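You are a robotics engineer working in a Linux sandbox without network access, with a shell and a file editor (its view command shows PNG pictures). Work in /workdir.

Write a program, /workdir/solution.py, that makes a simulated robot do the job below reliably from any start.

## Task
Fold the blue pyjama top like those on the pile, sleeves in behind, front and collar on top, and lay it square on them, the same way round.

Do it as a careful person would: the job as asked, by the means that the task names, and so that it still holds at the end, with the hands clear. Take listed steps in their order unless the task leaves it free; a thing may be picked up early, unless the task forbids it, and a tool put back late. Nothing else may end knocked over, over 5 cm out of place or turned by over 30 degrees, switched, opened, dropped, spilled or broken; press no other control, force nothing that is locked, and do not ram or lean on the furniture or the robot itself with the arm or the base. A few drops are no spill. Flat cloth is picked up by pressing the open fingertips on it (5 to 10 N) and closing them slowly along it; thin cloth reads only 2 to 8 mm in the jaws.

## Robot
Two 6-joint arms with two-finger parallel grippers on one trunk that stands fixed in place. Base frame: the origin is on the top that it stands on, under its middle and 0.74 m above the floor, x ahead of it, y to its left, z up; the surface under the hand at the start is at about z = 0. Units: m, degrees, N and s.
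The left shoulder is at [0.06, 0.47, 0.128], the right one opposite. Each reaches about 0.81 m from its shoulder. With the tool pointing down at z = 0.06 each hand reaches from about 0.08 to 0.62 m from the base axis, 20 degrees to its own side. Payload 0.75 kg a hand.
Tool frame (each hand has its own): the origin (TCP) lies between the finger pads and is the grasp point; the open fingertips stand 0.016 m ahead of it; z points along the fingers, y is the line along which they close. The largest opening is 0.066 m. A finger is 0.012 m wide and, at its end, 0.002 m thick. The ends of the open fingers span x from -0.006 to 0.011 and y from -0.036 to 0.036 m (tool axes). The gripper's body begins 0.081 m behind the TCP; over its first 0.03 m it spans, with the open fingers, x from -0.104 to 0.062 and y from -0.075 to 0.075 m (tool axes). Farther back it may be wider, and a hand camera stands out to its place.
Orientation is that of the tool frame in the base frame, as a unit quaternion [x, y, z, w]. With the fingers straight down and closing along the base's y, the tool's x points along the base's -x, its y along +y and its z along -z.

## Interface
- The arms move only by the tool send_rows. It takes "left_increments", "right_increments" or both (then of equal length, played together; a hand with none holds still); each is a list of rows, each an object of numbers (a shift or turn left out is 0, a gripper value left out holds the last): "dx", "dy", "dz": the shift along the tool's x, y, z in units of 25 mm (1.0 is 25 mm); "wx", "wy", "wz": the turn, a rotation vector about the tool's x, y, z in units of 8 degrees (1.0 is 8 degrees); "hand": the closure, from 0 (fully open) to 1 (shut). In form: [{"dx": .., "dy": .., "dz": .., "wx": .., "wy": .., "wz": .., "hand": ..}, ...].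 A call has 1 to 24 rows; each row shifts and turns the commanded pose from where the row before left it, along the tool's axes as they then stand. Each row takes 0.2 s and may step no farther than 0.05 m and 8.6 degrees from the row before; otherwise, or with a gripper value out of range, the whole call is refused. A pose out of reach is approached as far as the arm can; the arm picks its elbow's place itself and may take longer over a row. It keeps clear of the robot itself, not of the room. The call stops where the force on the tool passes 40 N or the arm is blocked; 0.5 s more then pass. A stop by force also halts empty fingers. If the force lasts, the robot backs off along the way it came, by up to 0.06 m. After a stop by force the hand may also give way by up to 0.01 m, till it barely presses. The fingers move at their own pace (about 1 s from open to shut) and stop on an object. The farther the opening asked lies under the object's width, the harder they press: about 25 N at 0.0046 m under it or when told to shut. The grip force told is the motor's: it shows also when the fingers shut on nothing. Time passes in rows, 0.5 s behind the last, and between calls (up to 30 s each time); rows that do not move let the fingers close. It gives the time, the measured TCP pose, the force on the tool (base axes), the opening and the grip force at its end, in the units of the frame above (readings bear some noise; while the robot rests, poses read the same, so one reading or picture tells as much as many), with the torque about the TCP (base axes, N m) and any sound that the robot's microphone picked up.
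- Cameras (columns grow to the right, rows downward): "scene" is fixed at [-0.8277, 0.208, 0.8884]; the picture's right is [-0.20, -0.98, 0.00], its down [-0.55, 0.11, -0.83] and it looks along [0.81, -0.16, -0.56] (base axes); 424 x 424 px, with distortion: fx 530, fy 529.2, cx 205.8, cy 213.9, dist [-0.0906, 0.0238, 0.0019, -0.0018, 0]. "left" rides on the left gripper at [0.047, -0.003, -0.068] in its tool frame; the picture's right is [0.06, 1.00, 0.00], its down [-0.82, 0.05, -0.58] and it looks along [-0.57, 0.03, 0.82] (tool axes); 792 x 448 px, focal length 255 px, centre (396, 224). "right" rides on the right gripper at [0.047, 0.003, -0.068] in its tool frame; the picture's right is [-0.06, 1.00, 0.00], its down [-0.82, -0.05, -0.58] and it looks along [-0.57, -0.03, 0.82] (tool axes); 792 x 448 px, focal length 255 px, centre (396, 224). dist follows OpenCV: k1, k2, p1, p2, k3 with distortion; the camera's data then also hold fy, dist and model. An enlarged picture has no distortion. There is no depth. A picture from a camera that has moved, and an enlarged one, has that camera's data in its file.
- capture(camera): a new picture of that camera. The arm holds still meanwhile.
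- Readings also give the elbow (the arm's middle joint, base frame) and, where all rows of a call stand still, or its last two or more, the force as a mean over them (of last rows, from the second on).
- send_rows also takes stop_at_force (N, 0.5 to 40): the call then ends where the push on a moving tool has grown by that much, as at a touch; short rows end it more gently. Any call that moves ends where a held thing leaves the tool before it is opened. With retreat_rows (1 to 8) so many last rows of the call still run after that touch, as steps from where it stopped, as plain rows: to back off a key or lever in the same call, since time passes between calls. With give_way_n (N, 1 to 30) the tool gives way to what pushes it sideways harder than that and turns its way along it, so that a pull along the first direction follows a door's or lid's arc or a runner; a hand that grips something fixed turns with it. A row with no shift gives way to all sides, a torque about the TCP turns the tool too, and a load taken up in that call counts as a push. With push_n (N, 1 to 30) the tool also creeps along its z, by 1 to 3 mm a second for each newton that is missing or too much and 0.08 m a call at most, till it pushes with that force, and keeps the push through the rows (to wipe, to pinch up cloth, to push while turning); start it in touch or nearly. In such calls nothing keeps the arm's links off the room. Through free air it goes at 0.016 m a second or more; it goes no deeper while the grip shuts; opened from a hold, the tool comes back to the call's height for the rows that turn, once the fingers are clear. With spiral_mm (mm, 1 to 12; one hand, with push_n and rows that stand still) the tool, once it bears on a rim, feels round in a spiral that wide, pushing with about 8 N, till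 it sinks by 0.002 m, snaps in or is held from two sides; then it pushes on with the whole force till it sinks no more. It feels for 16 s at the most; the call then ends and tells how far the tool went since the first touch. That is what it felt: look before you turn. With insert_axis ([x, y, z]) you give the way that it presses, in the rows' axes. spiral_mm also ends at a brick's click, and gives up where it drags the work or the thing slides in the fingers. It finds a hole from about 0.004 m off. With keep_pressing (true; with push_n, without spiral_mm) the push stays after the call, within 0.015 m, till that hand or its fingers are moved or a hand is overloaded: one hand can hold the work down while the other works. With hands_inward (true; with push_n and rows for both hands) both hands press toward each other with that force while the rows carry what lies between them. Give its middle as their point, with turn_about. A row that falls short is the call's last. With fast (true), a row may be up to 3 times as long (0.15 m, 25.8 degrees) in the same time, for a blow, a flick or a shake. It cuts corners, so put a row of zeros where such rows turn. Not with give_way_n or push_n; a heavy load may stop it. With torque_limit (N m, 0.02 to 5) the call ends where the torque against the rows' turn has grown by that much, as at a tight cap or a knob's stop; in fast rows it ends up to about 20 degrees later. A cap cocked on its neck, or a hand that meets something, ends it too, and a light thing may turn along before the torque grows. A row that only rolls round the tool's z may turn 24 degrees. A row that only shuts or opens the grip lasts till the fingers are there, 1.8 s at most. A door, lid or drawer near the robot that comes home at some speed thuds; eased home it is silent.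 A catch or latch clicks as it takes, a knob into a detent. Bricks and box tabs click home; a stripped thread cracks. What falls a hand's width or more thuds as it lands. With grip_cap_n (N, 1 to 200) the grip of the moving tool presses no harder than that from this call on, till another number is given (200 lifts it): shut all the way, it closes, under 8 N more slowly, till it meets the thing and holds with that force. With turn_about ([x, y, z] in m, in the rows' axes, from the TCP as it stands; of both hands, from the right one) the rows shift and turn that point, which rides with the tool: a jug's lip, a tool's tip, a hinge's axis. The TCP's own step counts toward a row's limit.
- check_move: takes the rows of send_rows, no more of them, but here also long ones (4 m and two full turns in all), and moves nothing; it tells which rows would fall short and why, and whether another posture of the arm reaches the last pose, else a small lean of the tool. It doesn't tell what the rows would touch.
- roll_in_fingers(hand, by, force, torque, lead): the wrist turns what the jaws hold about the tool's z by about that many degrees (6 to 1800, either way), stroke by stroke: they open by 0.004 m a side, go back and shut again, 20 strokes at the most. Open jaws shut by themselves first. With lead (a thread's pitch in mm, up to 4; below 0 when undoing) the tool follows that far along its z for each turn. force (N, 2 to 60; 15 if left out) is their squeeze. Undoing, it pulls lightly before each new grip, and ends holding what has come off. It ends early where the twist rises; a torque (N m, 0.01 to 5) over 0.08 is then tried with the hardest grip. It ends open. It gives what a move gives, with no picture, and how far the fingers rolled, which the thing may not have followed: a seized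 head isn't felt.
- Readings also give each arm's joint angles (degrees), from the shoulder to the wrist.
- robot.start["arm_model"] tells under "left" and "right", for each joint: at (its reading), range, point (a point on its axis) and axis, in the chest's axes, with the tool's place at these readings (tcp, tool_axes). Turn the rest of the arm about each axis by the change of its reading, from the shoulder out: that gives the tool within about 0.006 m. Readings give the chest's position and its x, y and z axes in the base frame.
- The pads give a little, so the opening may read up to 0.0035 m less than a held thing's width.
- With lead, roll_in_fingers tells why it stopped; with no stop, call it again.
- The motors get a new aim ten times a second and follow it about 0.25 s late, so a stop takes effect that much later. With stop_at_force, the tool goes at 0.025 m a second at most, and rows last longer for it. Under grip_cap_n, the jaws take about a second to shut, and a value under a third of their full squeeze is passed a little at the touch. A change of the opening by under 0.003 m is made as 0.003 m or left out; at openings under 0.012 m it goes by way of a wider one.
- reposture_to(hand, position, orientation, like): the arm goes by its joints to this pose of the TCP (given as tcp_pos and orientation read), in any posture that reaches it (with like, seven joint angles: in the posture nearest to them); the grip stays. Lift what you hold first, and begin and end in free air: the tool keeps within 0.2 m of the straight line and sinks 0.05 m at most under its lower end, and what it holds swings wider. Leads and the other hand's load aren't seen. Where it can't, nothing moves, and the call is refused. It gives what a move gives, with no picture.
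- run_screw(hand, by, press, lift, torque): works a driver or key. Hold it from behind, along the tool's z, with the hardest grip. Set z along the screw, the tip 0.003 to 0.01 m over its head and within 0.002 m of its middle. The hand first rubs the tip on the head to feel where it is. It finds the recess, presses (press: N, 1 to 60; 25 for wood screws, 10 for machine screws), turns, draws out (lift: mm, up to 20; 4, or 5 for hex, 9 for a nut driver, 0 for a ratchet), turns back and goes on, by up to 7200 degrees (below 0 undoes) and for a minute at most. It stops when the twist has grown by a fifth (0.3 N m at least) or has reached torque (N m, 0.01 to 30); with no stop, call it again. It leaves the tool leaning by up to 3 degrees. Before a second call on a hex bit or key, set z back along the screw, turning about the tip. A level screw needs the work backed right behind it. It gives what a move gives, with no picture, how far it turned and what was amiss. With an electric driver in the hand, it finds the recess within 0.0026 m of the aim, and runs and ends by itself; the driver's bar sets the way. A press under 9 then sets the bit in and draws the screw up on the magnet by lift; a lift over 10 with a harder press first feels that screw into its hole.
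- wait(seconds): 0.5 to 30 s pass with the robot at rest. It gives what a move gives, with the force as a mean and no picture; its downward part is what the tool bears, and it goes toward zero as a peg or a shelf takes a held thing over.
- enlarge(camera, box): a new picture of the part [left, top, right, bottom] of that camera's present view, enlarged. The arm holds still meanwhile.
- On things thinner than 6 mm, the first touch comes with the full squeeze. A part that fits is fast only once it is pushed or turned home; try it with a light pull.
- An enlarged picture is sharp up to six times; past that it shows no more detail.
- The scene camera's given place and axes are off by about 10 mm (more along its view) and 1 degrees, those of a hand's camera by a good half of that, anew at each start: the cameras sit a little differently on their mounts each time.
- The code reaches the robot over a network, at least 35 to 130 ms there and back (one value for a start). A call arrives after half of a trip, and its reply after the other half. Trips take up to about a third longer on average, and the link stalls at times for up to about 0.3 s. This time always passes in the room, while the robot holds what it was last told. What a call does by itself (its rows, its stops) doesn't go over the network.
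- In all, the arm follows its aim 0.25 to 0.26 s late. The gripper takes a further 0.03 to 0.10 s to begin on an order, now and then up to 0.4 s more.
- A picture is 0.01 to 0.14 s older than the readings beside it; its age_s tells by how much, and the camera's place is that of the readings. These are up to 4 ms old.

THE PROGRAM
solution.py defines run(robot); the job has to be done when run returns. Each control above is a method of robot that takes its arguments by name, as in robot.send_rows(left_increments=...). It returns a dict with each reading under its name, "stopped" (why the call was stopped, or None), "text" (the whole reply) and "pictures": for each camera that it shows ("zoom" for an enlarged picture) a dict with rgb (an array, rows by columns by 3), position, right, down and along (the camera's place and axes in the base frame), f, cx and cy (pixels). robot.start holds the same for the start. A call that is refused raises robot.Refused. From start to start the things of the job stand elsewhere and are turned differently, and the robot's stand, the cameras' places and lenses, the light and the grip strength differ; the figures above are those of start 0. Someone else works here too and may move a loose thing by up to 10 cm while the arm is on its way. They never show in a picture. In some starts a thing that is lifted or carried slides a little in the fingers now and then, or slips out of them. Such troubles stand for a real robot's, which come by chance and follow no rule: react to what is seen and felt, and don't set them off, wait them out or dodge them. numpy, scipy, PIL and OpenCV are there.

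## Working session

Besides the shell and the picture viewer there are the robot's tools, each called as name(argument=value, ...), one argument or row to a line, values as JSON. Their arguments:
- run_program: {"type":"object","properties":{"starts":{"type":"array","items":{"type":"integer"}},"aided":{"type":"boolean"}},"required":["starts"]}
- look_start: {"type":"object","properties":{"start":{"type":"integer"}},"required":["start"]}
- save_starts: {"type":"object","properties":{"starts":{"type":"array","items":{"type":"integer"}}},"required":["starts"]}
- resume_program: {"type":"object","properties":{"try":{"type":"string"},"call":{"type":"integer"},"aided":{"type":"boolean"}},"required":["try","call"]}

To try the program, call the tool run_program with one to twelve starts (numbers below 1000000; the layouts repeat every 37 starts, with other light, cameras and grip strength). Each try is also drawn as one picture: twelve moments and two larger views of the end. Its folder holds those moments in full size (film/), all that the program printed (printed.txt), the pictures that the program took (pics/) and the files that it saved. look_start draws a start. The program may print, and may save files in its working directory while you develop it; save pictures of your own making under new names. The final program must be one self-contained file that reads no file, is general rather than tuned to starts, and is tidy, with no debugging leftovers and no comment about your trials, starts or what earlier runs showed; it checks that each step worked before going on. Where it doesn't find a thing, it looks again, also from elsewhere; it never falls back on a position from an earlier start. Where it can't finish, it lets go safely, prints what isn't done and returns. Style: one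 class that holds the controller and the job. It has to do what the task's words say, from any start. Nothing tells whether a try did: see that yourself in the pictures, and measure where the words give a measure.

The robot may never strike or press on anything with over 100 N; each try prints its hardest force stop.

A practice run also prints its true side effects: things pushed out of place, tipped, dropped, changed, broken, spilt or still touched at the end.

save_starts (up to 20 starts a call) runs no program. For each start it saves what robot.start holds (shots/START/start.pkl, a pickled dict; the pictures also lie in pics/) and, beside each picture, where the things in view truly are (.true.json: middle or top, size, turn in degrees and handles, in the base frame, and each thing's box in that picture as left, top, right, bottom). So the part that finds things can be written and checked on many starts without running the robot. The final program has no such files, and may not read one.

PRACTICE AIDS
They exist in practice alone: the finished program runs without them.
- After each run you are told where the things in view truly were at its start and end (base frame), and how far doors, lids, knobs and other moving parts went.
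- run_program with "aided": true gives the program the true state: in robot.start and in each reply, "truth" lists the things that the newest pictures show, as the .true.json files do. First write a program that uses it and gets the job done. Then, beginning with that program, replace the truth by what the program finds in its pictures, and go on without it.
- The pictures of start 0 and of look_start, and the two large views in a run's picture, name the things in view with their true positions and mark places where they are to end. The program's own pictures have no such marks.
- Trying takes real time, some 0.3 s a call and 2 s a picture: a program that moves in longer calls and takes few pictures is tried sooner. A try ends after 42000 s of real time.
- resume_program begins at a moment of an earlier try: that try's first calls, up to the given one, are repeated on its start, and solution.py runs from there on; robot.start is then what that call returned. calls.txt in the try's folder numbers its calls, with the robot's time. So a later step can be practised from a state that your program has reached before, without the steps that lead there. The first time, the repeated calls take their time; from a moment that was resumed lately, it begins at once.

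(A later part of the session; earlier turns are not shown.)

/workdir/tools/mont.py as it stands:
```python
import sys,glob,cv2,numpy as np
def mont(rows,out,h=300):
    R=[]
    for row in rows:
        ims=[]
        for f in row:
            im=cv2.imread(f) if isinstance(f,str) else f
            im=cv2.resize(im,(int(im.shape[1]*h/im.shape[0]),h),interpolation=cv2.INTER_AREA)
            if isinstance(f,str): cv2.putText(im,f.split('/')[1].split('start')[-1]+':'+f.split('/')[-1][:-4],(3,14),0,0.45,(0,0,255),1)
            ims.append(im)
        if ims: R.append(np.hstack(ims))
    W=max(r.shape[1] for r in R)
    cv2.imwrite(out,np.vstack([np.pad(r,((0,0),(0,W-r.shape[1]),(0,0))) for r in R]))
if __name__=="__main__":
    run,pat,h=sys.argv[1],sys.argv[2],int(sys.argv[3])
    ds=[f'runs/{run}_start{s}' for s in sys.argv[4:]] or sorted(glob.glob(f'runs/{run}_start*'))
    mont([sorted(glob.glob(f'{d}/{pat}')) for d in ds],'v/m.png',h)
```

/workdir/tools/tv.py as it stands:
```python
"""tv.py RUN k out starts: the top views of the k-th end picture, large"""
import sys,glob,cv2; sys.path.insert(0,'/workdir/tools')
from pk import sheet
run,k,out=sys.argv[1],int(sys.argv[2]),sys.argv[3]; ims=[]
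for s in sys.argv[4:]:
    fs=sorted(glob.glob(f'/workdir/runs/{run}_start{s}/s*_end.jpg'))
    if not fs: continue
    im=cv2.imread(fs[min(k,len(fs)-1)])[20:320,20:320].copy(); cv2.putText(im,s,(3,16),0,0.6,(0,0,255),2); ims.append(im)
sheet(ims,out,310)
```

run_program(
  starts=[668,667,670,675,671,699,676,684,669,672,682,685],
  aided=true,
)

```text
start 668: the program ran to its end; ended at 371 s after 281 calls; force stops 0; side effects: none; picture: runs/045_start668/film.png
truly, at the start (base frame, m): blue pyjama top middle [0.185, -0.13, 0.028], its own corners (two of the hem, then the upper outer ends) [[0.204, -0.223, 0.004], [0.101, -0.04, 0.002], [0.187, -0.112, 0.001], [0.205, -0.117, 0.001]], the middle of its top edge [0.109, -0.13, 0.002], 15% lying open; folded pink pyjama top middle [0.228, 0.276, 0.039], turned 74.0 degrees; folded green pyjama top middle [0.215, 0.268, 0.013], turned 71.0 degrees
truly, at the end (base frame, m): blue pyjama top middle [0.258, 0.263, 0.069], its own corners (two of the hem, then the upper outer ends) [[0.248, 0.203, 0.055], [0.263, 0.315, 0.067], [0.215, 0.325, 0.06], [0.179, 0.212, 0.053]], the middle of its top edge [0.156, 0.296, 0.059], 21% lying open; folded pink pyjama top middle [0.248, 0.272, 0.039], turned 74.0 degrees; folded green pyjama top middle [0.24, 0.27, 0.013], turned 73.0 degrees
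truly, parts that move: dial turns from 0 (shut) to 355 (open) degrees: 0 at the start, 0 to 0 on the way, 0 at the end

start 667: the program ran to its end; ended at 548 s after 414 calls; force stops 0; side effects: none; picture: runs/045_start667/film.png
truly, at the start (base frame, m): blue pyjama top middle [0.333, -0.177, 0.028], its own corners (two of the hem, then the upper outer ends) [[0.315, -0.271, 0.004], [0.288, -0.063, 0.002], [0.341, -0.161, 0.001], [0.356, -0.173, 0.001]], the middle of its top edge [0.262, -0.15, 0.002], 16% lying open; folded pink pyjama top middle [0.292, 0.268, 0.039], turned 69.0 degrees; folded green pyjama top middle [0.278, 0.261, 0.013], turned 66.0 degrees
truly, at the end (base frame, m): blue pyjama top middle [0.326, 0.26, 0.067], its own corners (two of the hem, then the upper outer ends) [[0.307, 0.229, 0.056], [0.367, 0.322, 0.055], [0.281, 0.325, 0.057], [0.223, 0.201, 0.054]], the middle of its top edge [0.221, 0.284, 0.06], 22% lying open; folded pink pyjama top middle [0.315, 0.259, 0.039], turned 67.0 degrees; folded green pyjama top middle [0.306, 0.26, 0.013], turned 71.0 degrees
truly, parts that move: dial turns from 0 (shut) to 355 (open) degrees: 0 at the start, 0 to 0 on the way, 0 at the end

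start 670: the program ran to its end; ended at 515 s after 386 calls; force stops 0; side effects: none; picture: runs/045_start670/film.png
truly, at the start (base frame, m): blue pyjama top middle [0.194, -0.155, 0.028], its own corners (two of the hem, then the upper outer ends) [[0.165, -0.246, 0.004], [0.163, -0.036, 0.002], [0.203, -0.14, 0.001], [0.217, -0.154, 0.001]], the middle of its top edge [0.127, -0.119, 0.002], 15% lying open; folded pink pyjama top middle [0.132, 0.214, 0.039], turned 82.0 degrees; folded green pyjama top middle [0.122, 0.203, 0.013], turned 79.0 degrees
truly, at the end (base frame, m): blue pyjama top middle [0.244, -0.062, 0.009], its own corners (two of the hem, then the upper outer ends) [[0.343, -0.428, 0.009], [0.04, 0.075, 0.012], [0.224, 0.128, 0.004], [0.266, -0.188, 0.004]], the middle of its top edge [0.211, -0.032, 0.006], 47% lying open
truly, parts that move: dial turns from 0 (shut) to 355 (open) degrees: 0 at the start, 0 to 0 on the way, 0 at the end

start 675: the program ran to its end; ended at 370 s after 299 calls; force stops 0; side effects: none; picture: runs/045_start675/film.png
truly, at the start (base frame, m): blue pyjama top middle [0.273, -0.069, 0.028], its own corners (two of the hem, then the upper outer ends) [[0.263, -0.164, 0.004], [0.219, 0.041, 0.002], [0.279, -0.053, 0.001], [0.296, -0.063, 0.001]], the middle of its top edge [0.2, -0.048, 0.002], 16% lying open; folded pink pyjama top middle [0.197, 0.237, 0.039], turned 111.0 degrees; folded green pyjama top middle [0.208, 0.217, 0.013], turned 108.0 degrees
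truly, at the end (base frame, m): blue pyjama top middle [0.206, 0.231, 0.068], its own corners (two of the hem, then the upper outer ends) [[0.214, 0.17, 0.056], [0.199, 0.24, 0.058], [0.144, 0.276, 0.059], [0.178, 0.134, 0.059]], the middle of its top edge [0.12, 0.207, 0.073], 23% lying open
truly, parts that move: dial turns from 0 (shut) to 355 (open) degrees: 0 at the start, 0 to 0 on the way, 0 at the end

start 671: the program ran to its end; ended at 397 s after 292 calls; force stops 0; side effects: none; picture: runs/045_start671/film.png
truly, at the start (base frame, m): blue pyjama top middle [0.138, -0.219, 0.028], its own corners (two of the hem, then the upper outer ends) [[0.1, -0.307, 0.004], [0.118, -0.098, 0.002], [0.149, -0.205, 0.001], [0.161, -0.22, 0.001]], the middle of its top edge [0.075, -0.177, 0.002], 16% lying open; folded pink pyjama top middle [0.195, 0.204, 0.039], turned 72.0 degrees; folded green pyjama top middle [0.181, 0.197, 0.013], turned 69.0 degrees
truly, at the end (base frame, m): blue pyjama top middle [0.227, 0.188, 0.067], its own corners (two of the hem, then the upper outer ends) [[0.223, 0.153, 0.054], [0.254, 0.24, 0.053], [0.174, 0.259, 0.055], [0.151, 0.141, 0.053]], the middle of its top edge [0.119, 0.223, 0.059], 22% lying open
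truly, parts that move: dial turns from 0 (shut) to 355 (open) degrees: 0 at the start, 0 to 0 on the way, 0 at the end

start 699: the program ran to its end; ended at 374 s after 285 calls; force stops 0; side effects: none; picture: runs/045_start699/film.png
truly, at the start (base frame, m): blue pyjama top middle [0.142, -0.128, 0.028], its own corners (two of the hem, then the upper outer ends) [[0.104, -0.216, 0.004], [0.122, -0.007, 0.002], [0.152, -0.114, 0.001], [0.165, -0.129, 0.001]], the middle of its top edge [0.079, -0.086, 0.002], 15% lying open
truly, at the end (base frame, m): blue pyjama top middle [0.082, 0.251, 0.067], its own corners (two of the hem, then the upper outer ends) [[0.125, 0.241, 0.057], [0.114, 0.324, 0.053], [0.024, 0.299, 0.058], [0.021, 0.17, 0.056]], the middle of its top edge [-0.022, 0.253, 0.061], 22% lying open
truly, parts that move: dial turns from 0 (shut) to 355 (open) degrees: 0 at the start, 0 to 0 on the way, 0 at the end

start 676: the program ran to its end; ended at 401 s after 320 calls; force stops 0; side effects: none; picture: runs/045_start676/film.png
truly, at the start (base frame, m): blue pyjama top middle [0.174, 0.05, 0.028], its own corners (two of the hem, then the upper outer ends) [[0.204, 0.141, 0.004], [0.205, -0.069, 0.002], [0.165, 0.035, 0.001], [0.151, 0.049, 0.001]], the middle of its top edge [0.241, 0.014, 0.002], 16% lying open; dial middle [0.548, -0.64, 0.048], turned to 0.0 degrees (shut 0.0, open 355.0); kitchen timer middle [0.548, -0.64, 0.017], turned -105.0 degrees; folded pink pyjama top middle [0.206, -0.266, 0.039], turned -61.0 degrees; folded green pyjama top middle [0.199, -0.246, 0.013], turned -64.0 degrees
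truly, at the end (base frame, m): blue pyjama top middle [0.19, -0.261, 0.068], its own corners (two of the hem, then the upper outer ends) [[0.217, -0.231, 0.056], [0.186, -0.295, 0.053], [0.271, -0.273, 0.062], [0.221, -0.181, 0.053]], the middle of its top edge [0.278, -0.204, 0.049], 21% lying open; dial middle [0.548, -0.64, 0.048], turned to 0.0 degrees (shut 0.0, open 355.0); kitchen timer middle [0.548, -0.64, 0.017], turned -105.0 degrees; folded pink pyjama top middle [0.191, -0.263, 0.039], turned -59.0 degrees
truly, parts that move: dial turns from 0 (shut) to 355 (open) degrees: 0 at the start, 0 to 0 on the way, 0 at the end

start 684: the program ran to its end; ended at 381 s after 290 calls; force stops 0; side effects: none; picture: runs/045_start684/film.png
truly, at the start (base frame, m): blue pyjama top middle [0.151, 0.181, 0.028], its own corners (two of the hem, then the upper outer ends) [[0.16, 0.276, 0.004], [0.206, 0.072, 0.002], [0.145, 0.165, 0.001], [0.128, 0.175, 0.001]], the middle of its top edge [0.224, 0.16, 0.002], 15% lying open; dial middle [0.548, -0.54, 0.048], turned to 0.0 degrees (shut 0.0, open 355.0); kitchen timer middle [0.548, -0.54, 0.017], turned -105.0 degrees; folded pink pyjama top middle [0.138, -0.242, 0.039], turned -75.0 degrees; folded green pyjama top middle [0.129, -0.223, 0.013], turned -78.0 degrees
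truly, at the end (base frame, m): blue pyjama top middle [0.137, -0.249, 0.066], its own corners (two of the hem, then the upper outer ends) [[0.109, -0.205, 0.055], [0.139, -0.274, 0.064], [0.222, -0.292, 0.059], [0.182, -0.142, 0.053]], the middle of its top edge [0.245, -0.221, 0.056], 23% lying open; dial middle [0.548, -0.54, 0.048], turned to 0.0 degrees (shut 0.0, open 355.0); kitchen timer middle [0.548, -0.54, 0.017], turned -105.0 degrees
truly, parts that move: dial turns from 0 (shut) to 355 (open) degrees: 0 at the start, 0 to 0 on the way, 0 at the end

start 669: the program ran to its end; ended at 353 s after 280 calls; force stops 0; side effects: none; picture: runs/045_start669/film.png
truly, at the start (base frame, m): blue pyjama top middle [0.177, 0.206, 0.028], its own corners (two of the hem, then the upper outer ends) [[0.148, 0.297, 0.004], [0.272, 0.127, 0.002], [0.178, 0.188, 0.001], [0.159, 0.191, 0.001]], the middle of its top edge [0.253, 0.215, 0.002], 15% lying open; dial middle [0.548, -0.54, 0.048], turned to 0.0 degrees (shut 0.0, open 355.0); kitchen timer middle [0.548, -0.54, 0.017], turned -105.0 degrees; folded pink pyjama top middle [0.23, -0.298, 0.039], turned -103.0 degrees; folded green pyjama top middle [0.242, -0.288, 0.013], turned -105.0 degrees
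truly, at the end (base frame, m): blue pyjama top middle [0.24, -0.287, 0.067], its own corners (two of the hem, then the upper outer ends) [[0.272, -0.241, 0.056], [0.202, -0.324, 0.056], [0.294, -0.358, 0.065], [0.325, -0.233, 0.055]], the middle of its top edge [0.345, -0.309, 0.056], 21% lying open; dial middle [0.548, -0.54, 0.048], turned to 0.0 degrees (shut 0.0, open 355.0); kitchen timer middle [0.548, -0.54, 0.017], turned -105.0 degrees; folded pink pyjama top middle [0.248, -0.294, 0.039], turned -104.0 degrees; folded green pyjama top middle [0.254, -0.29, 0.013], turned -106.0 degrees
truly, parts that move: dial turns from 0 (shut) to 355 (open) degrees: 0 at the start, 0 to 0 on the way, 0 at the end

start 672: the program ran to its end; ended at 384 s after 320 calls; force stops 0; side effects: none; picture: runs/045_start672/film.png
truly, at the start (base frame, m): blue pyjama top middle [0.189, 0.23, 0.028], its own corners (two of the hem, then the upper outer ends) [[0.187, 0.326, 0.004], [0.256, 0.128, 0.002], [0.185, 0.214, 0.001], [0.167, 0.222, 0.001]], the middle of its top edge [0.264, 0.218, 0.002], 15% lying open; dial middle [0.548, -0.54, 0.048], turned to 0.0 degrees (shut 0.0, open 355.0); kitchen timer middle [0.548, -0.54, 0.017], turned -105.0 degrees; folded pink pyjama top middle [0.235, -0.254, 0.039], turned -58.0 degrees; folded green pyjama top middle [0.23, -0.235, 0.013], turned -61.0 degrees
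truly, at the end (base frame, m): blue pyjama top middle [0.218, -0.256, 0.07], its own corners (two of the hem, then the upper outer ends) [[0.172, -0.219, 0.055], [0.236, -0.325, 0.058], [0.316, -0.275, 0.053], [0.249, -0.214, 0.053]], the middle of its top edge [0.267, -0.172, 0.062], 21% lying open; dial middle [0.548, -0.54, 0.048], turned to 0.0 degrees (shut 0.0, open 355.0); kitchen timer middle [0.548, -0.54, 0.017], turned -105.0 degrees; folded pink pyjama top middle [0.237, -0.255, 0.039], turned -57.0 degrees
truly, parts that move: dial turns from 0 (shut) to 355 (open) degrees: 0 at the start, 0 to 0 on the way, 0 at the end

start 682: the program ran to its end; ended at 357 s after 283 calls; force stops 0; side effects: none; picture: runs/045_start682/film.png
truly, at the start (base frame, m): blue pyjama top middle [0.157, 0.157, 0.028], its own corners (two of the hem, then the upper outer ends) [[0.205, 0.239, 0.004], [0.162, 0.034, 0.002], [0.145, 0.144, 0.001], [0.134, 0.16, 0.001]], the middle of its top edge [0.215, 0.107, 0.002], 16% lying open; dial middle [0.548, -0.54, 0.048], turned to 0.0 degrees (shut 0.0, open 355.0); kitchen timer middle [0.548, -0.54, 0.017], turned -105.0 degrees; folded pink pyjama top middle [0.234, -0.289, 0.039], turned -92.0 degrees; folded green pyjama top middle [0.24, -0.276, 0.013], turned -95.0 degrees
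truly, at the end (base frame, m): blue pyjama top middle [0.244, -0.285, 0.067], its own corners (two of the hem, then the upper outer ends) [[0.214, -0.251, 0.056], [0.224, -0.31, 0.062], [0.31, -0.344, 0.055], [0.314, -0.203, 0.054]], the middle of its top edge [0.349, -0.287, 0.057], 22% lying open; dial middle [0.548, -0.54, 0.048], turned to 0.0 degrees (shut 0.0, open 355.0); kitchen timer middle [0.548, -0.54, 0.017], turned -105.0 degrees; folded pink pyjama top middle [0.251, -0.285, 0.039], turned -90.0 degrees; folded green pyjama top middle [0.245, -0.275, 0.013], turned -90.0 degrees
truly, parts that move: dial turns from 0 (shut) to 355 (open) degrees: 0 at the start, 0 to 0 on the way, 0 at the end

start 685: the program ran to its end; ended at 379 s after 296 calls; force stops 0; side effects: none; picture: runs/045_start685/film.png
truly, at the start (base frame, m): blue pyjama top middle [0.15, 0.179, 0.028], its own corners (two of the hem, then the upper outer ends) [[0.147, 0.275, 0.004], [0.218, 0.078, 0.002], [0.146, 0.162, 0.001], [0.128, 0.17, 0.001]], the middle of its top edge [0.225, 0.168, 0.002], 16% lying open; dial middle [0.548, -0.54, 0.048], turned to 0.0 degrees (shut 0.0, open 355.0); kitchen timer middle [0.548, -0.54, 0.017], turned -105.0 degrees; folded pink pyjama top middle [0.249, -0.24, 0.039], turned -124.0 degrees; folded green pyjama top middle [0.266, -0.238, 0.013], turned -126.0 degrees
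truly, at the end (base frame, m): blue pyjama top middle [0.238, -0.236, 0.067], its own corners (two of the hem, then the upper outer ends) [[0.269, -0.201, 0.056], [0.204, -0.254, 0.066], [0.273, -0.312, 0.058], [0.325, -0.212, 0.053]], the middle of its top edge [0.328, -0.292, 0.051], 21% lying open; dial middle [0.548, -0.54, 0.048], turned to 0.0 degrees (shut 0.0, open 355.0); kitchen timer middle [0.548, -0.54, 0.017], turned -105.0 degrees; folded pink pyjama top middle [0.24, -0.247, 0.039], turned -118.0 degrees
truly, parts that move: dial turns from 0 (shut) to 355 (open) degrees: 0 at the start, 0 to 0 on the way, 0 at the end
```

```bash
cd /workdir; python tools/tv.py 045 0 m 668 670 671 667 675 699 676 669 682 684 672 685; python tools/edges.py 045 0; for d in runs/045_start*; do echo "== $d $(head -1 $d/log.txt)" $(grep -cE "^push" $d/log.txt) pushes; grep -E "NEAT|BACK|FOLD|Error|!!|sides" $d/log.txt | cut -c1-110 | tr '\n' ';'; echo; done
```

```text
667 A far  -81 -100 -110 | near  100  102   97 | fold  -93  -90  -89 | collar  109   98  103 | box -111  -95  102  111 | d    1   -2 | 0.095
668 A far  -88 -106 -100 | near   99  101  104 | fold  -93  -89  -98 | collar   98   95   97 | box -106  -99  104  111 | d    0   -2 | 0.104
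669 B far  -83  -97 -108 | near   96   93  103 | fold  -96  -94  -94 | collar  101   91   91 | box -109  -96  104  106 | d   -2   -3 | 0.093
670 A far    0    0    0 | near    0    0    0 | fold    0    0    0 | collar    0    0    0 | box -433 -339 -300 -102 | d -263 -169 | 0.039
671 A far  -90 -103 -106 | near   98  102   95 | fold -110 -111  -96 | collar   87   90   97 | box -107 -123  102  103 | d    0   -4 | 0.092
672 B far  -75  -97 -112 | near   96   90   82 | fold  -94 -104  -82 | collar  104   97   98 | box -114 -105   96  105 | d   -5   -1 | 0.115
675 A far  -97 -116 -122 | near   94   94   96 | fold  -99  -90  -89 | collar  108  101   95 | box -122  -99  100  108 | d   -2   -1 | 0.109
676 B far  -85  -91 -103 | near   95   89  100 | fold  -94  -93  -89 | collar  120  105   93 | box -103  -96  101  133 | d   -2    0 | 0.096
682 B far  -80  -98 -102 | near   97   97  105 | fold -101  -93  -93 | collar   99   92  101 | box -102 -102  105  109 | d   -4   -3 | 0.096
684 B far  -87  -97 -100 | near  106  102  103 | fold -105  -97  -95 | collar   94   90   97 | box -101 -106  106  100 | d   -3   -3 | 0.091
685 B far  -90 -103 -117 | near   97   93   96 | fold  -95  -91  -90 | collar  102   92  109 | box -118 -101   99  110 | d   -3   -2 | 0.099
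699 A far  -84  -99 -102 | near  100  101  102 | fold -105 -103  -98 | collar   98   96  100 | box -102 -106  105  110 | d   -0    0 | 0.104
== runs/045_start667 {'TAUT': 0.055} 7 pushes
FOLD True;   sides [(-14, 102, 97), (-38, 112, 102), (-56, 110, 95), (-34, 90, 86)] pile [   0.285    0.238 -173.   ] se;NEAT True;BACK True;
== runs/045_start668 {'TAUT': 0.03} 8 pushes
FOLD True;   sides [(8, 100, 98), (52, 109, 99), (-10, 109, 104), (80, 95, 86)] pile [   0.251    0.214 -178.   ] seen [;NEAT True;BACK True;
== runs/045_start669 {'TAUT': 0.03} 6 pushes
FOLD True;   sides [(66, 107, 97), (58, 106, 95), (-56, 107, 85), (-36, 93, 89)] pile [ 0.274 -0.199  6.   ] seen [ 0.27;NEAT True;BACK True;
== runs/045_start670 {'TAUT': 0.03} 14 pushes
    print("NEAT", f.fold());    raise RuntimeError(f"the {hand} hand cannot reach {p[0].round(2)}");RuntimeError: the right hand cannot reach [ 0.16 -0.46  0.09];BACK True;
== runs/045_start671 {'TAUT': 0.03} 7 pushes
FOLD True;   sides [(-2, 102, 98), (-50, 106, 95), (-40, 105, 98), (-30, 117, 95)] pile [   0.244    0.211 -178.   ] see;   sides [(2, 102, 97), (-50, 106, 95), (-32, 106, 100), (-66, 99, 93)] pile [   0.244    0.211 -178.   ] seen;NEAT True;BACK True;
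== runs/045_start672 {'TAUT': 0.055} 8 pushes
FOLD True;   sides [(-54, 101, 93), (54, 107, 101), (-44, 108, 78), (-4, 104, 77)] pile [ 0.281 -0.197  3.   ] seen [ 0.;NEAT True;BACK True;
== runs/045_start675 {'TAUT': 0.055} 7 pushes
FOLD True;   sides [(90, 103, 97), (64, 111, 95), (-56, 119, 111), (-50, 95, 87)] pile [  0.259   0.193 179.   ] seen [ ;NEAT True;BACK True;
== runs/045_start676 {'TAUT': 0.03} 8 pushes
FOLD True;   sides [(62, 104, 92), (40, 133, 102), (-62, 100, 83), (-56, 96, 86)] pile [ 0.285 -0.212  6.   ] seen [ 0.2;   sides [(64, 102, 92), (42, 123, 96), (-54, 102, 83), (-54, 96, 87)] pile [ 0.285 -0.212  6.   ] seen [ 0.27;   sides [(60, 102, 92), (46, 116, 96), (-54, 103, 83), (-54, 96, 88)] pile [ 0.285 -0.212  6.   ] seen [ 0.27;NEAT False;BACK True;
== runs/045_start682 {'TAUT': 0.03} 8 pushes
FOLD True;   sides [(64, 111, 101), (42, 109, 98), (-46, 96, 84), (-38, 97, 88)] pile [ 0.289 -0.198 -1.   ] seen [ 0.28;NEAT True;BACK True;
== runs/045_start684 {'TAUT': 0.055} 9 pushes
FOLD True;   sides [(26, 109, 104), (40, 102, 95), (-48, 97, 87), (-50, 102, 93)] pile [ 0.279 -0.217 -1.   ] seen [ 0.2;NEAT True;BACK True;
== runs/045_start685 {'TAUT': 0.055} 8 pushes
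FOLD True;   sides [(78, 104, 98), (-72, 110, 96), (-52, 113, 88), (-20, 99, 86)] pile [ 0.279 -0.21  12.   ] seen [ 0.2;   sides [(78, 104, 98), (-74, 111, 97), (-16, 96, 88), (-22, 98, 86)] pile [ 0.279 -0.21  12.   ] seen [ 0.27;NEAT True;BACK True;
== runs/045_start699 {'TAUT': 0.055} 8 pushes
FOLD True;   sides [(14, 103, 101), (46, 110, 98), (-36, 101, 93), (-30, 104, 92)] pile [  0.246   0.2   180.   ] seen [;NEAT True;BACK True;
```

View /workdir/v/m.png

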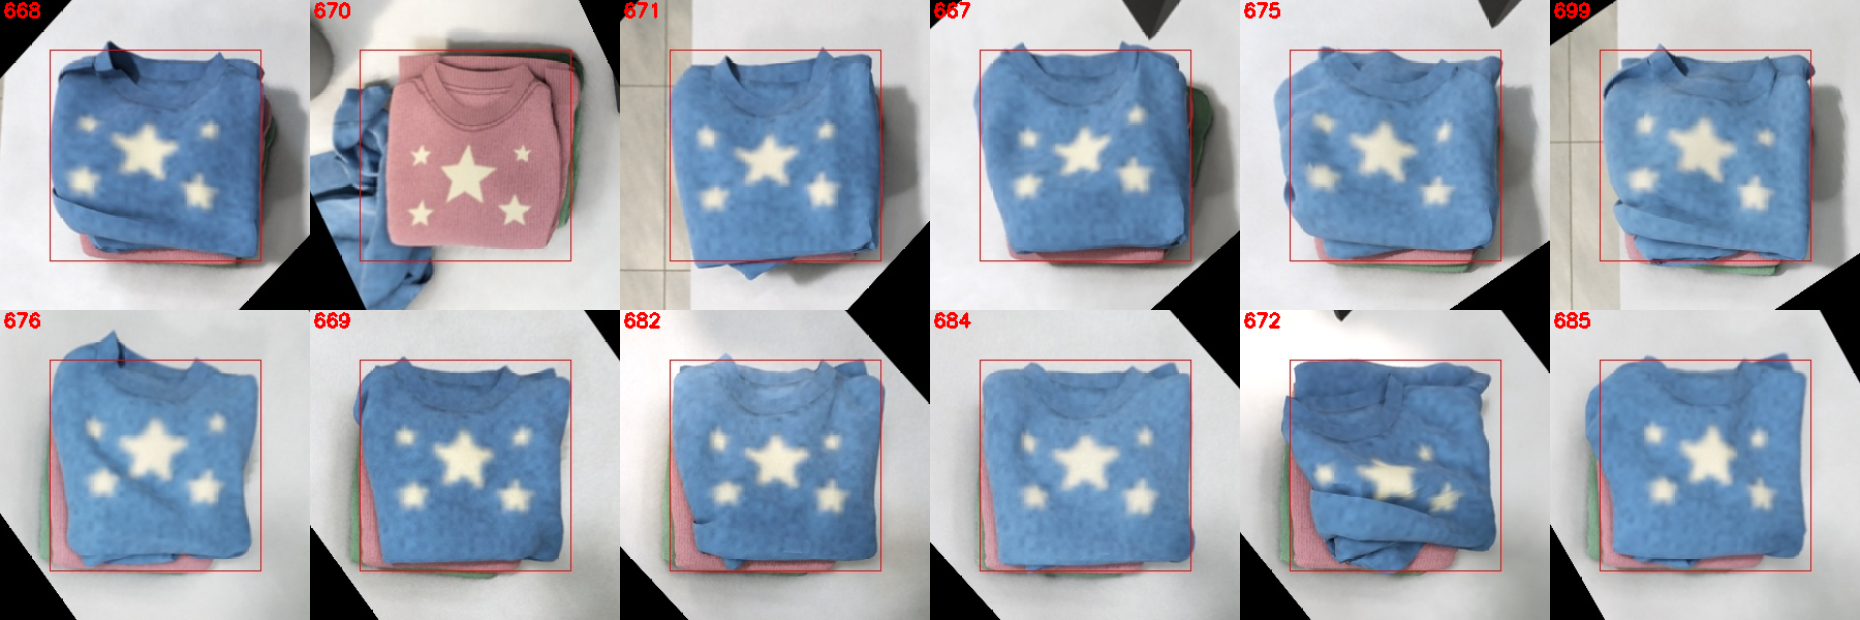

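```bash
cd /workdir && grep -vE "carry|^   #|truth" runs/045_start670/log.txt | cut -c1-190 | grep -vE "^push|t=.*seen" | head -70; python tools/pk.py 045 'heap*,L*,A*' 260 m 670
```

```text
{'TAUT': 0.03}
[cal] #62 t=47.1 wall=50 | l [0.325 0.52  0.359] e[-6.  3. -1.] F[2.3, 0.0, 1.2] g66.0 | r [0.177 0.033 0.172] e[ 2. -3. -3.] F[2.6, 3.6, 2.5] g66.0
misses [0.08 0.04 0.08 0.12 0.09 0.06 0.05 0.08 0.08 0.03 0.08 0.05] pile [ 0.13   0.213 82.983] true [ 0.132  0.214 82.   ] home [ 0.13   0.213 82.983] [12]
[heap] #70 t=54.6 wall=58 | l [0.303 0.235 0.341] e[ 1. -3. -0.] F[5.9, -5.0, 6.1] g66.0 | r [ 0.306 -0.171  0.341] e[ 3. -1. -1.] F[-5.5, -6.9, -7.2] g66.0
SLID True goal [  0.257   0.205 180.   ] seen [  0.268   0.202 171.653] true [  0.267   0.202 174.   ]
[cal] #145 t=145.6 wall=201 | l [0.33  0.526 0.358] e[-1.  7. -2.] F[1.8, 0.5, 0.7] g66.0 | r [0.205 0.131 0.232] e[ 2. -1.  1.] F[-1.1, -7.1, -1.2] g66.0
misses [0.06 0.11 0.08 0.11 0.14 0.04 0.08 0.05 0.02 0.12 0.07 0.07 0.07 0.03] pile [  0.264   0.207 174.546] true [  0.267   0.202 174.   ] home [ 0.129  0.214 82.882] [12, 14]
[heap] #153 t=155.0 wall=210 | l [0.205 0.158 0.336] e[ 3. -0. -4.] F[2.4, -7.9, 6.2] g66.0 | r [ 0.203 -0.248  0.339] e[ 0.  2. -2.] F[-2.1, -3.9, -4.3] g66.0
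      press #157 66 {'left': 14.7, 'right': 14.3}
[pinch True] #158 t=169.4 wall=419 | l [ 0.156 -0.044  0.018] e[-0.  0.  0.] F[0.7, -0.5, 0.8] g6.2 | r [ 0.222 -0.26   0.017] e[-0.  0.  0.] F[-1.1, -0.9, 1.0] g4.1
[stretch True] #164 t=179.0 wall=653 | l [0.319 0.235 0.425] e[-1.  3.  5.] F[3.0, -5.5, 4.9] g6.2 | r [ 0.322 -0.46   0.418] e[ 2.  2. -2.] F[2.0, 1.7, 2.8] g3.9
[L] #176 t=195.5 wall=868 | l [0.305 0.201 0.337] e[ 3. -2. -3.] F[3.4, -5.8, 3.2] g66.0 | r [ 0.307 -0.208  0.341] e[ 3. -3. -1.] F[-5.1, -5.8, -6.5] g66.0
TOP {'origin': [0.382, -0.176], 'axes': [[-1.0, -0.01], [0.01, -1.0]], 'length': 0.228, 'star': 0.063}
      press #180 31 {'left': 3.2, 'right': 8.3}
[pinch True] #180 t=207.9 wall=1070 | l [ 0.246 -0.079  0.021] e[ 0.  1. -1.] F[4.6, -6.6, 6.8] g3.2 | r [ 0.241 -0.265  0.021] e[-0. -3.  3.] F[2.7, 1.2, 7.6] g8.3
[A] #191 t=219.5 wall=1189 | l [0.301 0.207 0.34 ] e[-0.  2. -1.] F[5.1, -5.2, 4.8] g66.0 | r [ 0.302 -0.21   0.343] e[-1. -4.  1.] F[-4.7, -5.2, -7.1] g65.8
TOP {'origin': [0.342, -0.176], 'axes': [[-1.0, -0.031], [0.031, -1.0]], 'length': 0.194, 'star': 0.085}
[heap] #199 t=225.8 wall=1196 | l [0.271 0.129 0.307] e[ 0.  1. -3.] F[5.7, -7.0, 4.4] g66.0 | r [ 0.268 -0.272  0.345] e[-3.  4.  3.] F[-3.2, -3.7, -5.4] g65.8
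      press #203 66 {'left': 4.8, 'right': 4.4}
[pinch True] #203 t=235.8 wall=1329 | l [0.357 0.075 0.02 ] e[-1.  0.  1.] F[-2.1, 1.1, 6.0] g4.8 | r [ 0.35  -0.475  0.017] e[ 1. -3.  2.] F[2.6, -1.6, 11.7] g4.4
[stretch True] #209 t=245.8 wall=1595 | l [0.317 0.235 0.423] e[-3.  3.  3.] F[4.1, -4.6, 4.6] g4.6 | r [ 0.323 -0.462  0.425] e[ 3. -0.  5.] F[3.4, 1.5, 4.5] g3.5
[L] #221 t=261.8 wall=1821 | l [0.301 0.203 0.338] e[ 0. -1. -3.] F[5.3, -6.9, 5.0] g66.0 | r [ 0.299 -0.212  0.341] e[-3. -5. -1.] F[-4.6, -4.8, -6.9] g66.0
TOP None
[heap] #229 t=267.5 wall=1828 | l [0.278 0.218 0.338] e[ 1.  1. -3.] F[4.7, -6.1, 5.9] g66.0 | r [ 0.274 -0.197  0.345] e[-3. -4.  2.] F[-4.3, -5.5, -6.6] g66.0
      press #233 66 {'left': 0.0, 'right': 5.7}
      press #237 66 {'left': 5.1}
[pinch True] #237 t=292.8 wall=2358 | l [0.166 0.065 0.02 ] e[2. 1. 5.] F[-0.5, 3.6, 6.4] g5.1 | r [ 0.34  -0.471  0.018] e[4. 4. 4.] F[1.5, 0.8, 6.8] g5.7
[stretch True] #243 t=302.2 wall=2648 | l [0.315 0.233 0.421] e[-5.  1.  1.] F[2.8, -9.7, 2.4] g5.3 | r [ 0.325 -0.458  0.428] e[5. 4. 8.] F[1.6, 5.7, -1.5] g3.7
[L] #255 t=317.2 wall=2839 | l [0.301 0.208 0.337] e[-0.  2. -3.] F[4.7, -6.8, 6.5] g65.8 | r [ 0.303 -0.206  0.347] e[ 0. -1.  4.] F[-4.7, -5.1, -7.2] g66.0
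TOP None
[heap] #263 t=323.2 wall=2845 | l [0.3   0.258 0.338] e[-1.  4. -2.] F[4.6, -5.1, 5.3] g65.8 | r [ 0.305 -0.153  0.315] e[ 2. -1.  2.] F[-5.2, -7.7, -5.7] g66.0
      press #267 66 {'left': 16.6, 'right': 15.9}
[pinch True] #268 t=333.4 wall=2933 | l [0.128 0.14  0.019] e[-0. -0.  0.] F[0.6, -0.7, 0.3] g2.1 | r [ 0.359 -0.441  0.016] e[ 0.  0. -0.] F[4.0, -1.2, 3.6] g4.4
[stretch True] #274 t=342.9 wall=3045 | l [0.323 0.231 0.421] e[ 3. -1.  1.] F[4.0, -4.5, 4.5] g2.1 | r [ 0.319 -0.46   0.421] e[-1.  2.  1.] F[2.3, 1.6, 3.3] g4.1
[L] #286 t=358.5 wall=3131 | l [0.303 0.202 0.335] e[ 1. -2. -4.] F[5.8, -5.5, 5.2] g66.0 | r [ 0.299 -0.198  0.337] e[-3.  5. -3.] F[-4.9, -5.2, -5.7] g65.5
TOP None
[heap] #294 t=364.4 wall=3137 | l [0.253 0.248 0.338] e[ 0.  0. -3.] F[4.1, -5.0, 4.9] g66.0 | r [ 0.244 -0.16   0.336] e[-7.  1. -4.] F[-4.2, -6.6, -6.4] g65.5
Traceback (most recent call last):
  File "solution.py", line 1542, in experiment
    print("NEAT", f.fold())
                  ~~~~~~^^
  File "solution.py", line 1311, in fold
    top = self.lay_out()
  File "solution.py", line 1180, in lay_out
    self.spread(toward)
    ~~~~~~~~~~~^^^^^^^^
  File "solution.py", line 1415, in spread
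    super().spread(toward); s.tag = "L"
    ~~~~~~~~~~~~~~^^^^^^^^
  File "solution.py", line 1144, in spread
    way = [self.clothesline(max(hem - toward * on, 0.125), y, z, HALF_SPAN) for on, z in SPREAD_WAY]
           ~~~~~~~~~~~~~~~~^^^^^^^^^^^^^^^^^^^^^^^^^^^^^^^^^^^^^^^^^^^^^^^^
  File "solution.py", line 1128, in clothesline
    return {hand: self.facing(hand, [x, y + SIGN[hand] * half, z], lean) for hand in SIDES}
                  ~~~~~~~~~~~^^^^^^^^^^^^^^^^^^^^^^^^^^^^^^^^^^^^^^^^^^^
  File "solution.py", line 509, in facing
    return self.nearest(hand, np.asarray(p, float), tool(heading(p - SHOULDER[hand]), lean))
           ~~~~~~~~~~~~^^^^^^^^^^^^^^^^^^^^^^^^^^^^^^^^^^^^^^^^^^^^^^^^^^^^^^^^^^^^^^^^^^^^^
  File "solution.py", line 505, in nearest
    return self.cheapest(hand, p, turned, tilt * (1 + 0.3 * np.abs(np.sin(np.radians(swing)))))
           ~~~~~~~~~~~~~^^^^^^^^^^^^^^^^^^^^^^^^^^^^^^^^^^^^^^^^^^^^^^^^^^^^^^^^^^^^^^^^^^^^^^^
  File "solution.py", line 497, in cheapest
    raise RuntimeError(f"the {hand} hand cannot reach {p[0].round(2)}")
RuntimeError: the right hand cannot reach [ 0.16 -0.46  0.09]

SLID True goal [ 0.129  0.214 82.882] seen [ 0.118  0.226 79.828] true [ 0.123  0.229 83.   ]
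BACK True
RESULT corners [[-645, -316], [-75, -145], [-129, 68], [-645, -315]] own [[-625, -298], [-163, 64], [-88, -113], [-396, -193], [-248, -119]] centre [[-274, -156]] 0.009 top 0.039 open 0.47 p
```

View /workdir/v/m.png

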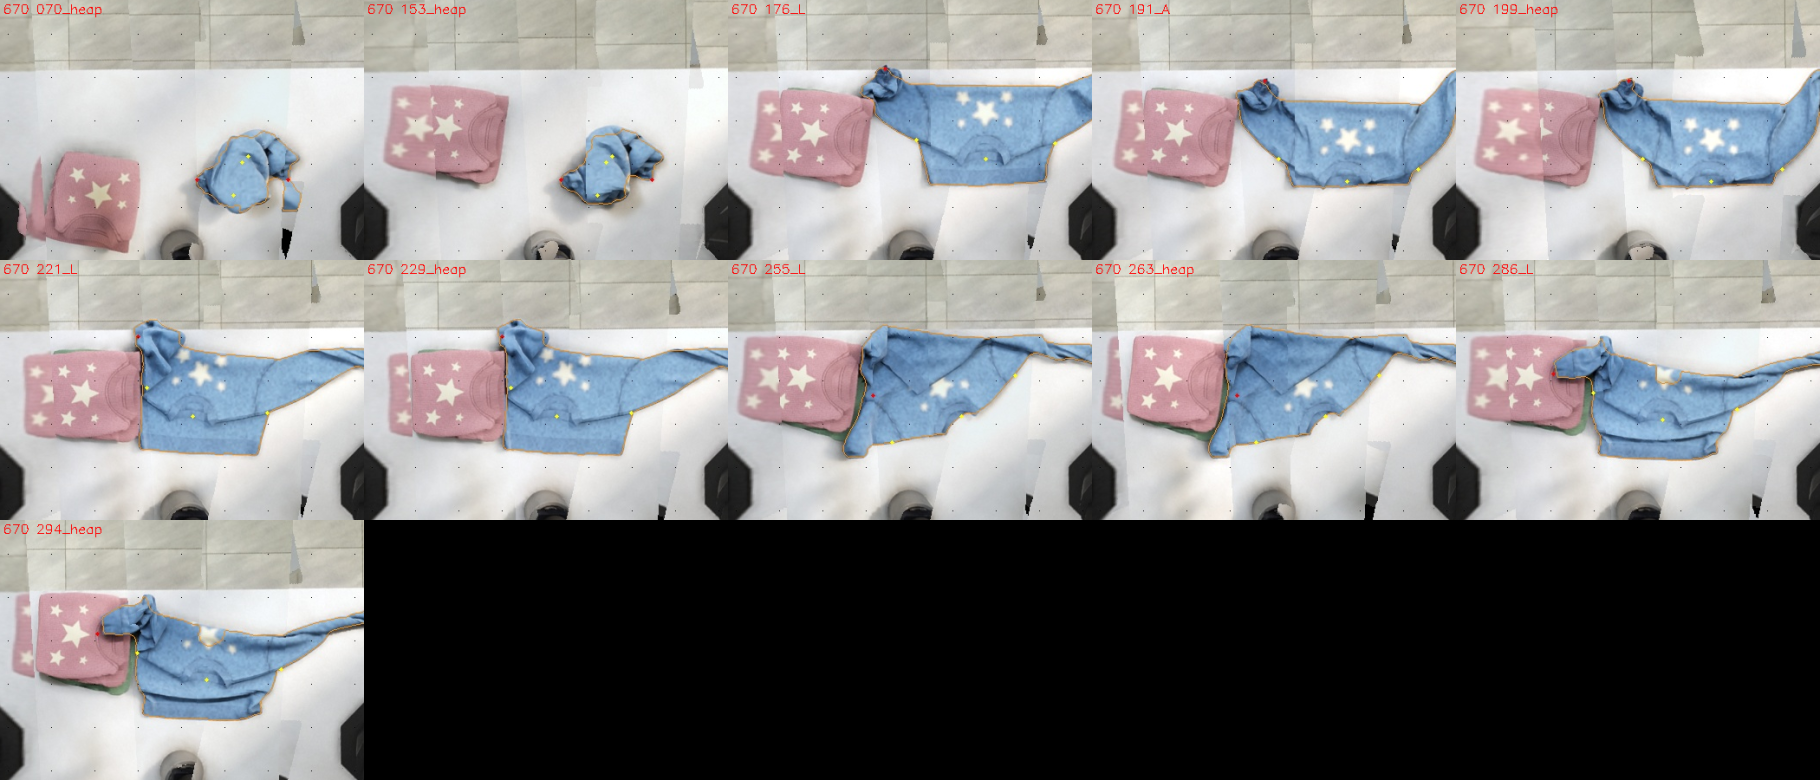

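```bash
cd /workdir && python tools/pk.py 045 'A,z0,z1,z2,z3,z4' 290 m 672 668 699 676 667; for s in 672 668 699 676 675 667 671 669 682 684 685; do echo "== $s" $(grep -E "^TOP" runs/045_start$s/log.txt | sed 's/.*length/L/' | tr -d "',:}" | tr '\n' ' ') $(grep -E "press #" runs/045_start$s/log.txt | sed 's/press #[0-9]*//' | tr -d "'{},:" | tail -n +2 | tr -s ' \n' ' '); grep -E "^\[z[024]" runs/045_start$s/log.txt | sed 's/t=.*wall=[0-9]*//' | cut -c1-170; done
```

```text
== 672 L 0.226 star 0.055 L 0.214 star 0.069 L 0.198 star 0.085 31 left 4.8 right 5.7 31 left 5.3 right 6.6 45 left 4.3 right 5.0
[z0] #249  | l [ 0.273 -0.055  0.572] e[ -4.  -7. -12.] F[-5.0, 5.6, -6.3] g4.1 | r [ 0.288 -0.24   0.587] e[ 3. -4. -2.] F[4.2, 4.7, 10.1] g4.3
[z2] #253  | l [ 0.138 -0.106  0.241] e[ -6.  -1. -18.] F[1.3, -11.9, 3.3] g4.1 | r [ 0.13  -0.272  0.264] e[ 2. -1. -4.] F[4.5, 0.9, 4.0] g4.1
[z4] #257  | l [ 0.344 -0.114  0.094] e[-3.  2. -4.] F[0.2, -0.7, 1.0] g4.1 | r [ 0.362 -0.27   0.092] e[ 1.  3. -6.] F[-6.1, -1.3, 1.6] g4.2
== 668 L 0.232 star 0.063 L 0.202 star 0.089 31 left 3.4 right 5.2 45 left 7.3 right 6.7
[z0] #217  | l [0.242 0.236 0.584] e[-5. -2. -3.] F[1.4, -5.2, 4.4] g6.4 | r [0.257 0.074 0.584] e[-1.  4. -0.] F[-4.9, -8.7, -8.1] g5.8
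[z2] #221  | l [0.417 0.273 0.268] e[ 2.  1. -2.] F[-7.2, 4.3, -3.5] g6.0 | r [0.392 0.117 0.255] e[ 0.  1. -2.] F[-8.3, -12.0, -4.9] g5.8
[z4] #225  | l [0.187 0.287 0.098] e[ 3.  2. -2.] F[0.8, -1.2, 3.1] g5.9 | r [0.19  0.132 0.09 ] e[-0. -2. -9.] F[1.2, 6.2, 2.4] g5.6
== 699 L 0.22 star 0.065 L 0.2 star 0.086 31 left 4.6 right 3.9 45 left 8.3 right 4.4
[z0] #221  | l [0.216 0.234 0.579] e[-7. -4. -9.] F[1.0, -3.6, -4.7] g7.2 | r [0.227 0.063 0.578] e[-4.  7. -7.] F[-3.4, -4.8, -7.4] g4.0
[z2] #225  | l [0.392 0.265 0.264] e[-1.  1. -6.] F[-7.5, 3.7, -4.8] g6.4 | r [0.364 0.105 0.254] e[-2.  1. -3.] F[-5.5, -8.1, -2.6] g3.9
[z4] #229  | l [0.162 0.28  0.097] e[ 1.  1. -3.] F[0.3, -0.1, 2.3] g6.4 | r [0.164 0.125 0.094] e[-1. -2. -4.] F[0.8, 1.1, 2.6] g4.0
== 676 L 0.236 star 0.061 L 0.198 star 0.09 31 left 3.8 right 3.5 45 left 4.9 right 4.6
[z0] #223  | l [ 0.261 -0.079  0.573] e[ -3.  -8. -11.] F[-0.6, -0.8, 1.2] g4.1 | r [ 0.279 -0.246  0.587] e[-2. -1. -2.] F[2.0, 2.7, 6.2] g3.8
[z2] #227  | l [ 0.136 -0.131  0.25 ] e[ 0. -4. -9.] F[-0.4, 15.0, -6.9] g3.5 | r [ 0.133 -0.289  0.264] e[ 5.  1. -4.] F[4.2, 1.6, 4.0] g3.5
[z4] #231  | l [ 0.339 -0.129  0.09 ] e[ 0. -1. -9.] F[-6.3, 14.7, -2.4] g3.5 | r [ 0.363 -0.283  0.095] e[ 3.  2. -3.] F[-5.5, -0.7, 2.1] g3.8
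== 675 L 0.232 star 0.062 L 0.202 star 0.088 31 left 2.1 right 5.5 45 left 6.9 right 5.3
[z0] #242  | l [0.237 0.226 0.579] e[-5. -8. -8.] F[0.0, -9.3, 7.8] g6.1 | r [0.248 0.056 0.583] e[-1.  6. -2.] F[-4.2, -6.0, -8.8] g4.6
[z2] #246  | l [0.413 0.258 0.264] e[ 3. -2. -5.] F[-7.2, 3.9, -5.5] g4.2 | r [0.383 0.1   0.254] e[-1.  1. -4.] F[-7.7, -10.9, -4.2] g4.6
[z4] #250  | l [0.182 0.273 0.096] e[ 3. -1. -4.] F[1.1, -0.6, 3.6] g4.2 | r [0.183 0.121 0.099] e[-1. -1.  0.] F[1.4, 3.4, 3.3] g4.4
== 667 L 0.232 star 0.061 TOP None L 0.23 star 0.054 TOP None TOP None L 0.236 star 0.062 L 0.202 star 0.091 31 left 4.2 right 6.9 66 left 5.1 right 3.9 31 left 5.1 right 3.6 66 left 0.0 right 3.9 66 left 5.7 66 left 0.0 right 3.6 66 left 2.1 31 left 6.6 right 5.7 45 left 6.6 right 6.3
[z0] #350  | l [0.259 0.284 0.584] e[-7.  0. -5.] F[3.6, -4.4, 9.0] g3.3 | r [0.292 0.102 0.573] e[ -2.   9. -10.] F[-2.4, -1.2, -1.3] g4.2
[z2] #354  | l [0.422 0.332 0.266] e[-4.  2. -3.] F[-6.5, 0.7, -2.0] g3.3 | r [0.423 0.159 0.245] e[  2.   1. -10.] F[-7.8, -11.4, -3.0] g3.9
[z4] #358  | l [0.19  0.314 0.097] e[-5. -0. -2.] F[2.7, 0.2, 1.9] g3.3 | r [0.22  0.151 0.087] e[ -1.  -4. -11.] F[0.7, 0.6, 1.4] g3.6
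== 671 L 0.232 star 0.065 L 0.2 star 0.09 31 left 15.7 right 15.1 31 right 5.5 45 left 7.0 right 4.3
[z0] #222  | l [0.222 0.242 0.584] e[-7. -1. -3.] F[2.0, 2.8, -9.2] g6.1 | r [0.245 0.083 0.578] e[-3.  9. -5.] F[-2.9, -2.3, -4.1] g4.1
[z2] #226  | l [0.395 0.287 0.267] e[ 0.  2. -2.] F[-6.6, 3.7, -5.2] g4.3 | r [0.378 0.129 0.255] e[-2.  1. -2.] F[-5.3, -6.1, -1.8] g3.8
[z4] #230  | l [0.164 0.287 0.098] e[ 1.  1. -1.] F[0.8, -3.2, 2.4] g4.3 | r [0.175 0.132 0.09 ] e[-3. -3. -8.] F[-0.2, 0.9, -0.3] g4.1
== 669 L 0.232 star 0.058 L 0.196 star 0.089 31 left 6.1 right 4.1 45 left 4.4 right 4.8
[z0] #223  | l [ 0.253 -0.063  0.573] e[ -6.  -7. -12.] F[-1.3, 9.0, -7.2] g3.7 | r [ 0.28  -0.234  0.585] e[ 4. -4. -4.] F[2.7, 4.4, 8.4] g3.7
[z2] #227  | l [ 0.13  -0.112  0.246] e[ -1.   0. -13.] F[0.8, -4.6, 3.6] g3.7 | r [ 0.128 -0.276  0.266] e[ 6. -2. -3.] F[2.6, 1.3, 3.5] g3.7
[z4] #231  | l [ 0.336 -0.112  0.085] e[  1.   2. -14.] F[-7.6, 14.8, -1.7] g3.7 | r [ 0.359 -0.272  0.097] e[ 5. -1. -2.] F[-4.6, -2.2, 0.2] g3.7
== 682 L 0.234 star 0.061 L 0.198 star 0.088 31 left 3.0 right 2.2 45 left 6.6 right 6.3
[z0] #212  | l [ 0.283 -0.067  0.581] e[-6. -6. -3.] F[-1.1, 5.2, -4.2] g3.3 | r [ 0.29  -0.24   0.591] e[ 2. -5.  2.] F[1.7, 3.5, 5.5] g5.0
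[z2] #216  | l [ 0.153 -0.104  0.251] e[-2. -0. -8.] F[0.2, 14.0, -6.2] g3.2 | r [ 0.133 -0.263  0.266] e[ 2. -1. -3.] F[5.0, 1.8, 2.9] g5.0
[z4] #220  | l [ 0.356 -0.124  0.095] e[-1.  2. -4.] F[0.8, -2.1, 2.8] g3.2 | r [ 0.364 -0.28   0.099] e[2. 1. 0.] F[-3.0, -1.1, 1.8] g5.0
== 684 L 0.232 star 0.059 L 0.2 star 0.09 31 left 3.2 right 4.9 45 left 6.3 right 5.3
[z0] #219  | l [ 0.272 -0.077  0.575] e[-4. -8. -9.] F[-0.5, 3.7, -7.5] g4.4 | r [ 0.277 -0.26   0.589] e[ 2. -0. -0.] F[2.5, 8.4, 10.0] g4.7
[z2] #223  | l [ 0.146 -0.115  0.252] e[ 2.  1. -7.] F[0.7, -3.6, 3.1] g4.0 | r [ 0.122 -0.287  0.269] e[ 4. -4.  0.] F[3.1, 2.0, 3.6] g4.7
[z4] #227  | l [ 0.349 -0.137  0.096] e[ 4.  4. -3.] F[1.2, -3.9, 2.5] g4.0 | r [ 0.353 -0.302  0.098] e[ 4. -1. -1.] F[1.3, 0.7, 3.1] g4.7
== 685 L 0.23 star 0.06 L 0.194 star 0.09 31 left 7.3 right 4.2 45 left 4.3 right 6.3
[z0] #212  | l [ 0.244 -0.065  0.574] e[ -0.  -8. -11.] F[1.9, -6.3, 3.7] g3.2 | r [ 0.283 -0.247  0.585] e[-0. -1. -4.] F[2.6, 6.5, 10.1] g4.2
[z2] #216  | l [ 0.119 -0.137  0.252] e[-3. -0. -7.] F[0.6, -1.2, 2.1] g3.2 | r [ 0.139 -0.308  0.264] e[ 3. -1. -5.] F[3.5, 0.3, 3.2] g4.0
[z4] #220  | l [ 0.326 -0.113  0.093] e[ 1.  1. -6.] F[-5.7, 11.4, -2.4] g3.2 | r [ 0.369 -0.266  0.095] e[ 3.  3. -4.] F[-4.9, -2.7, 0.7] g4.0
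```

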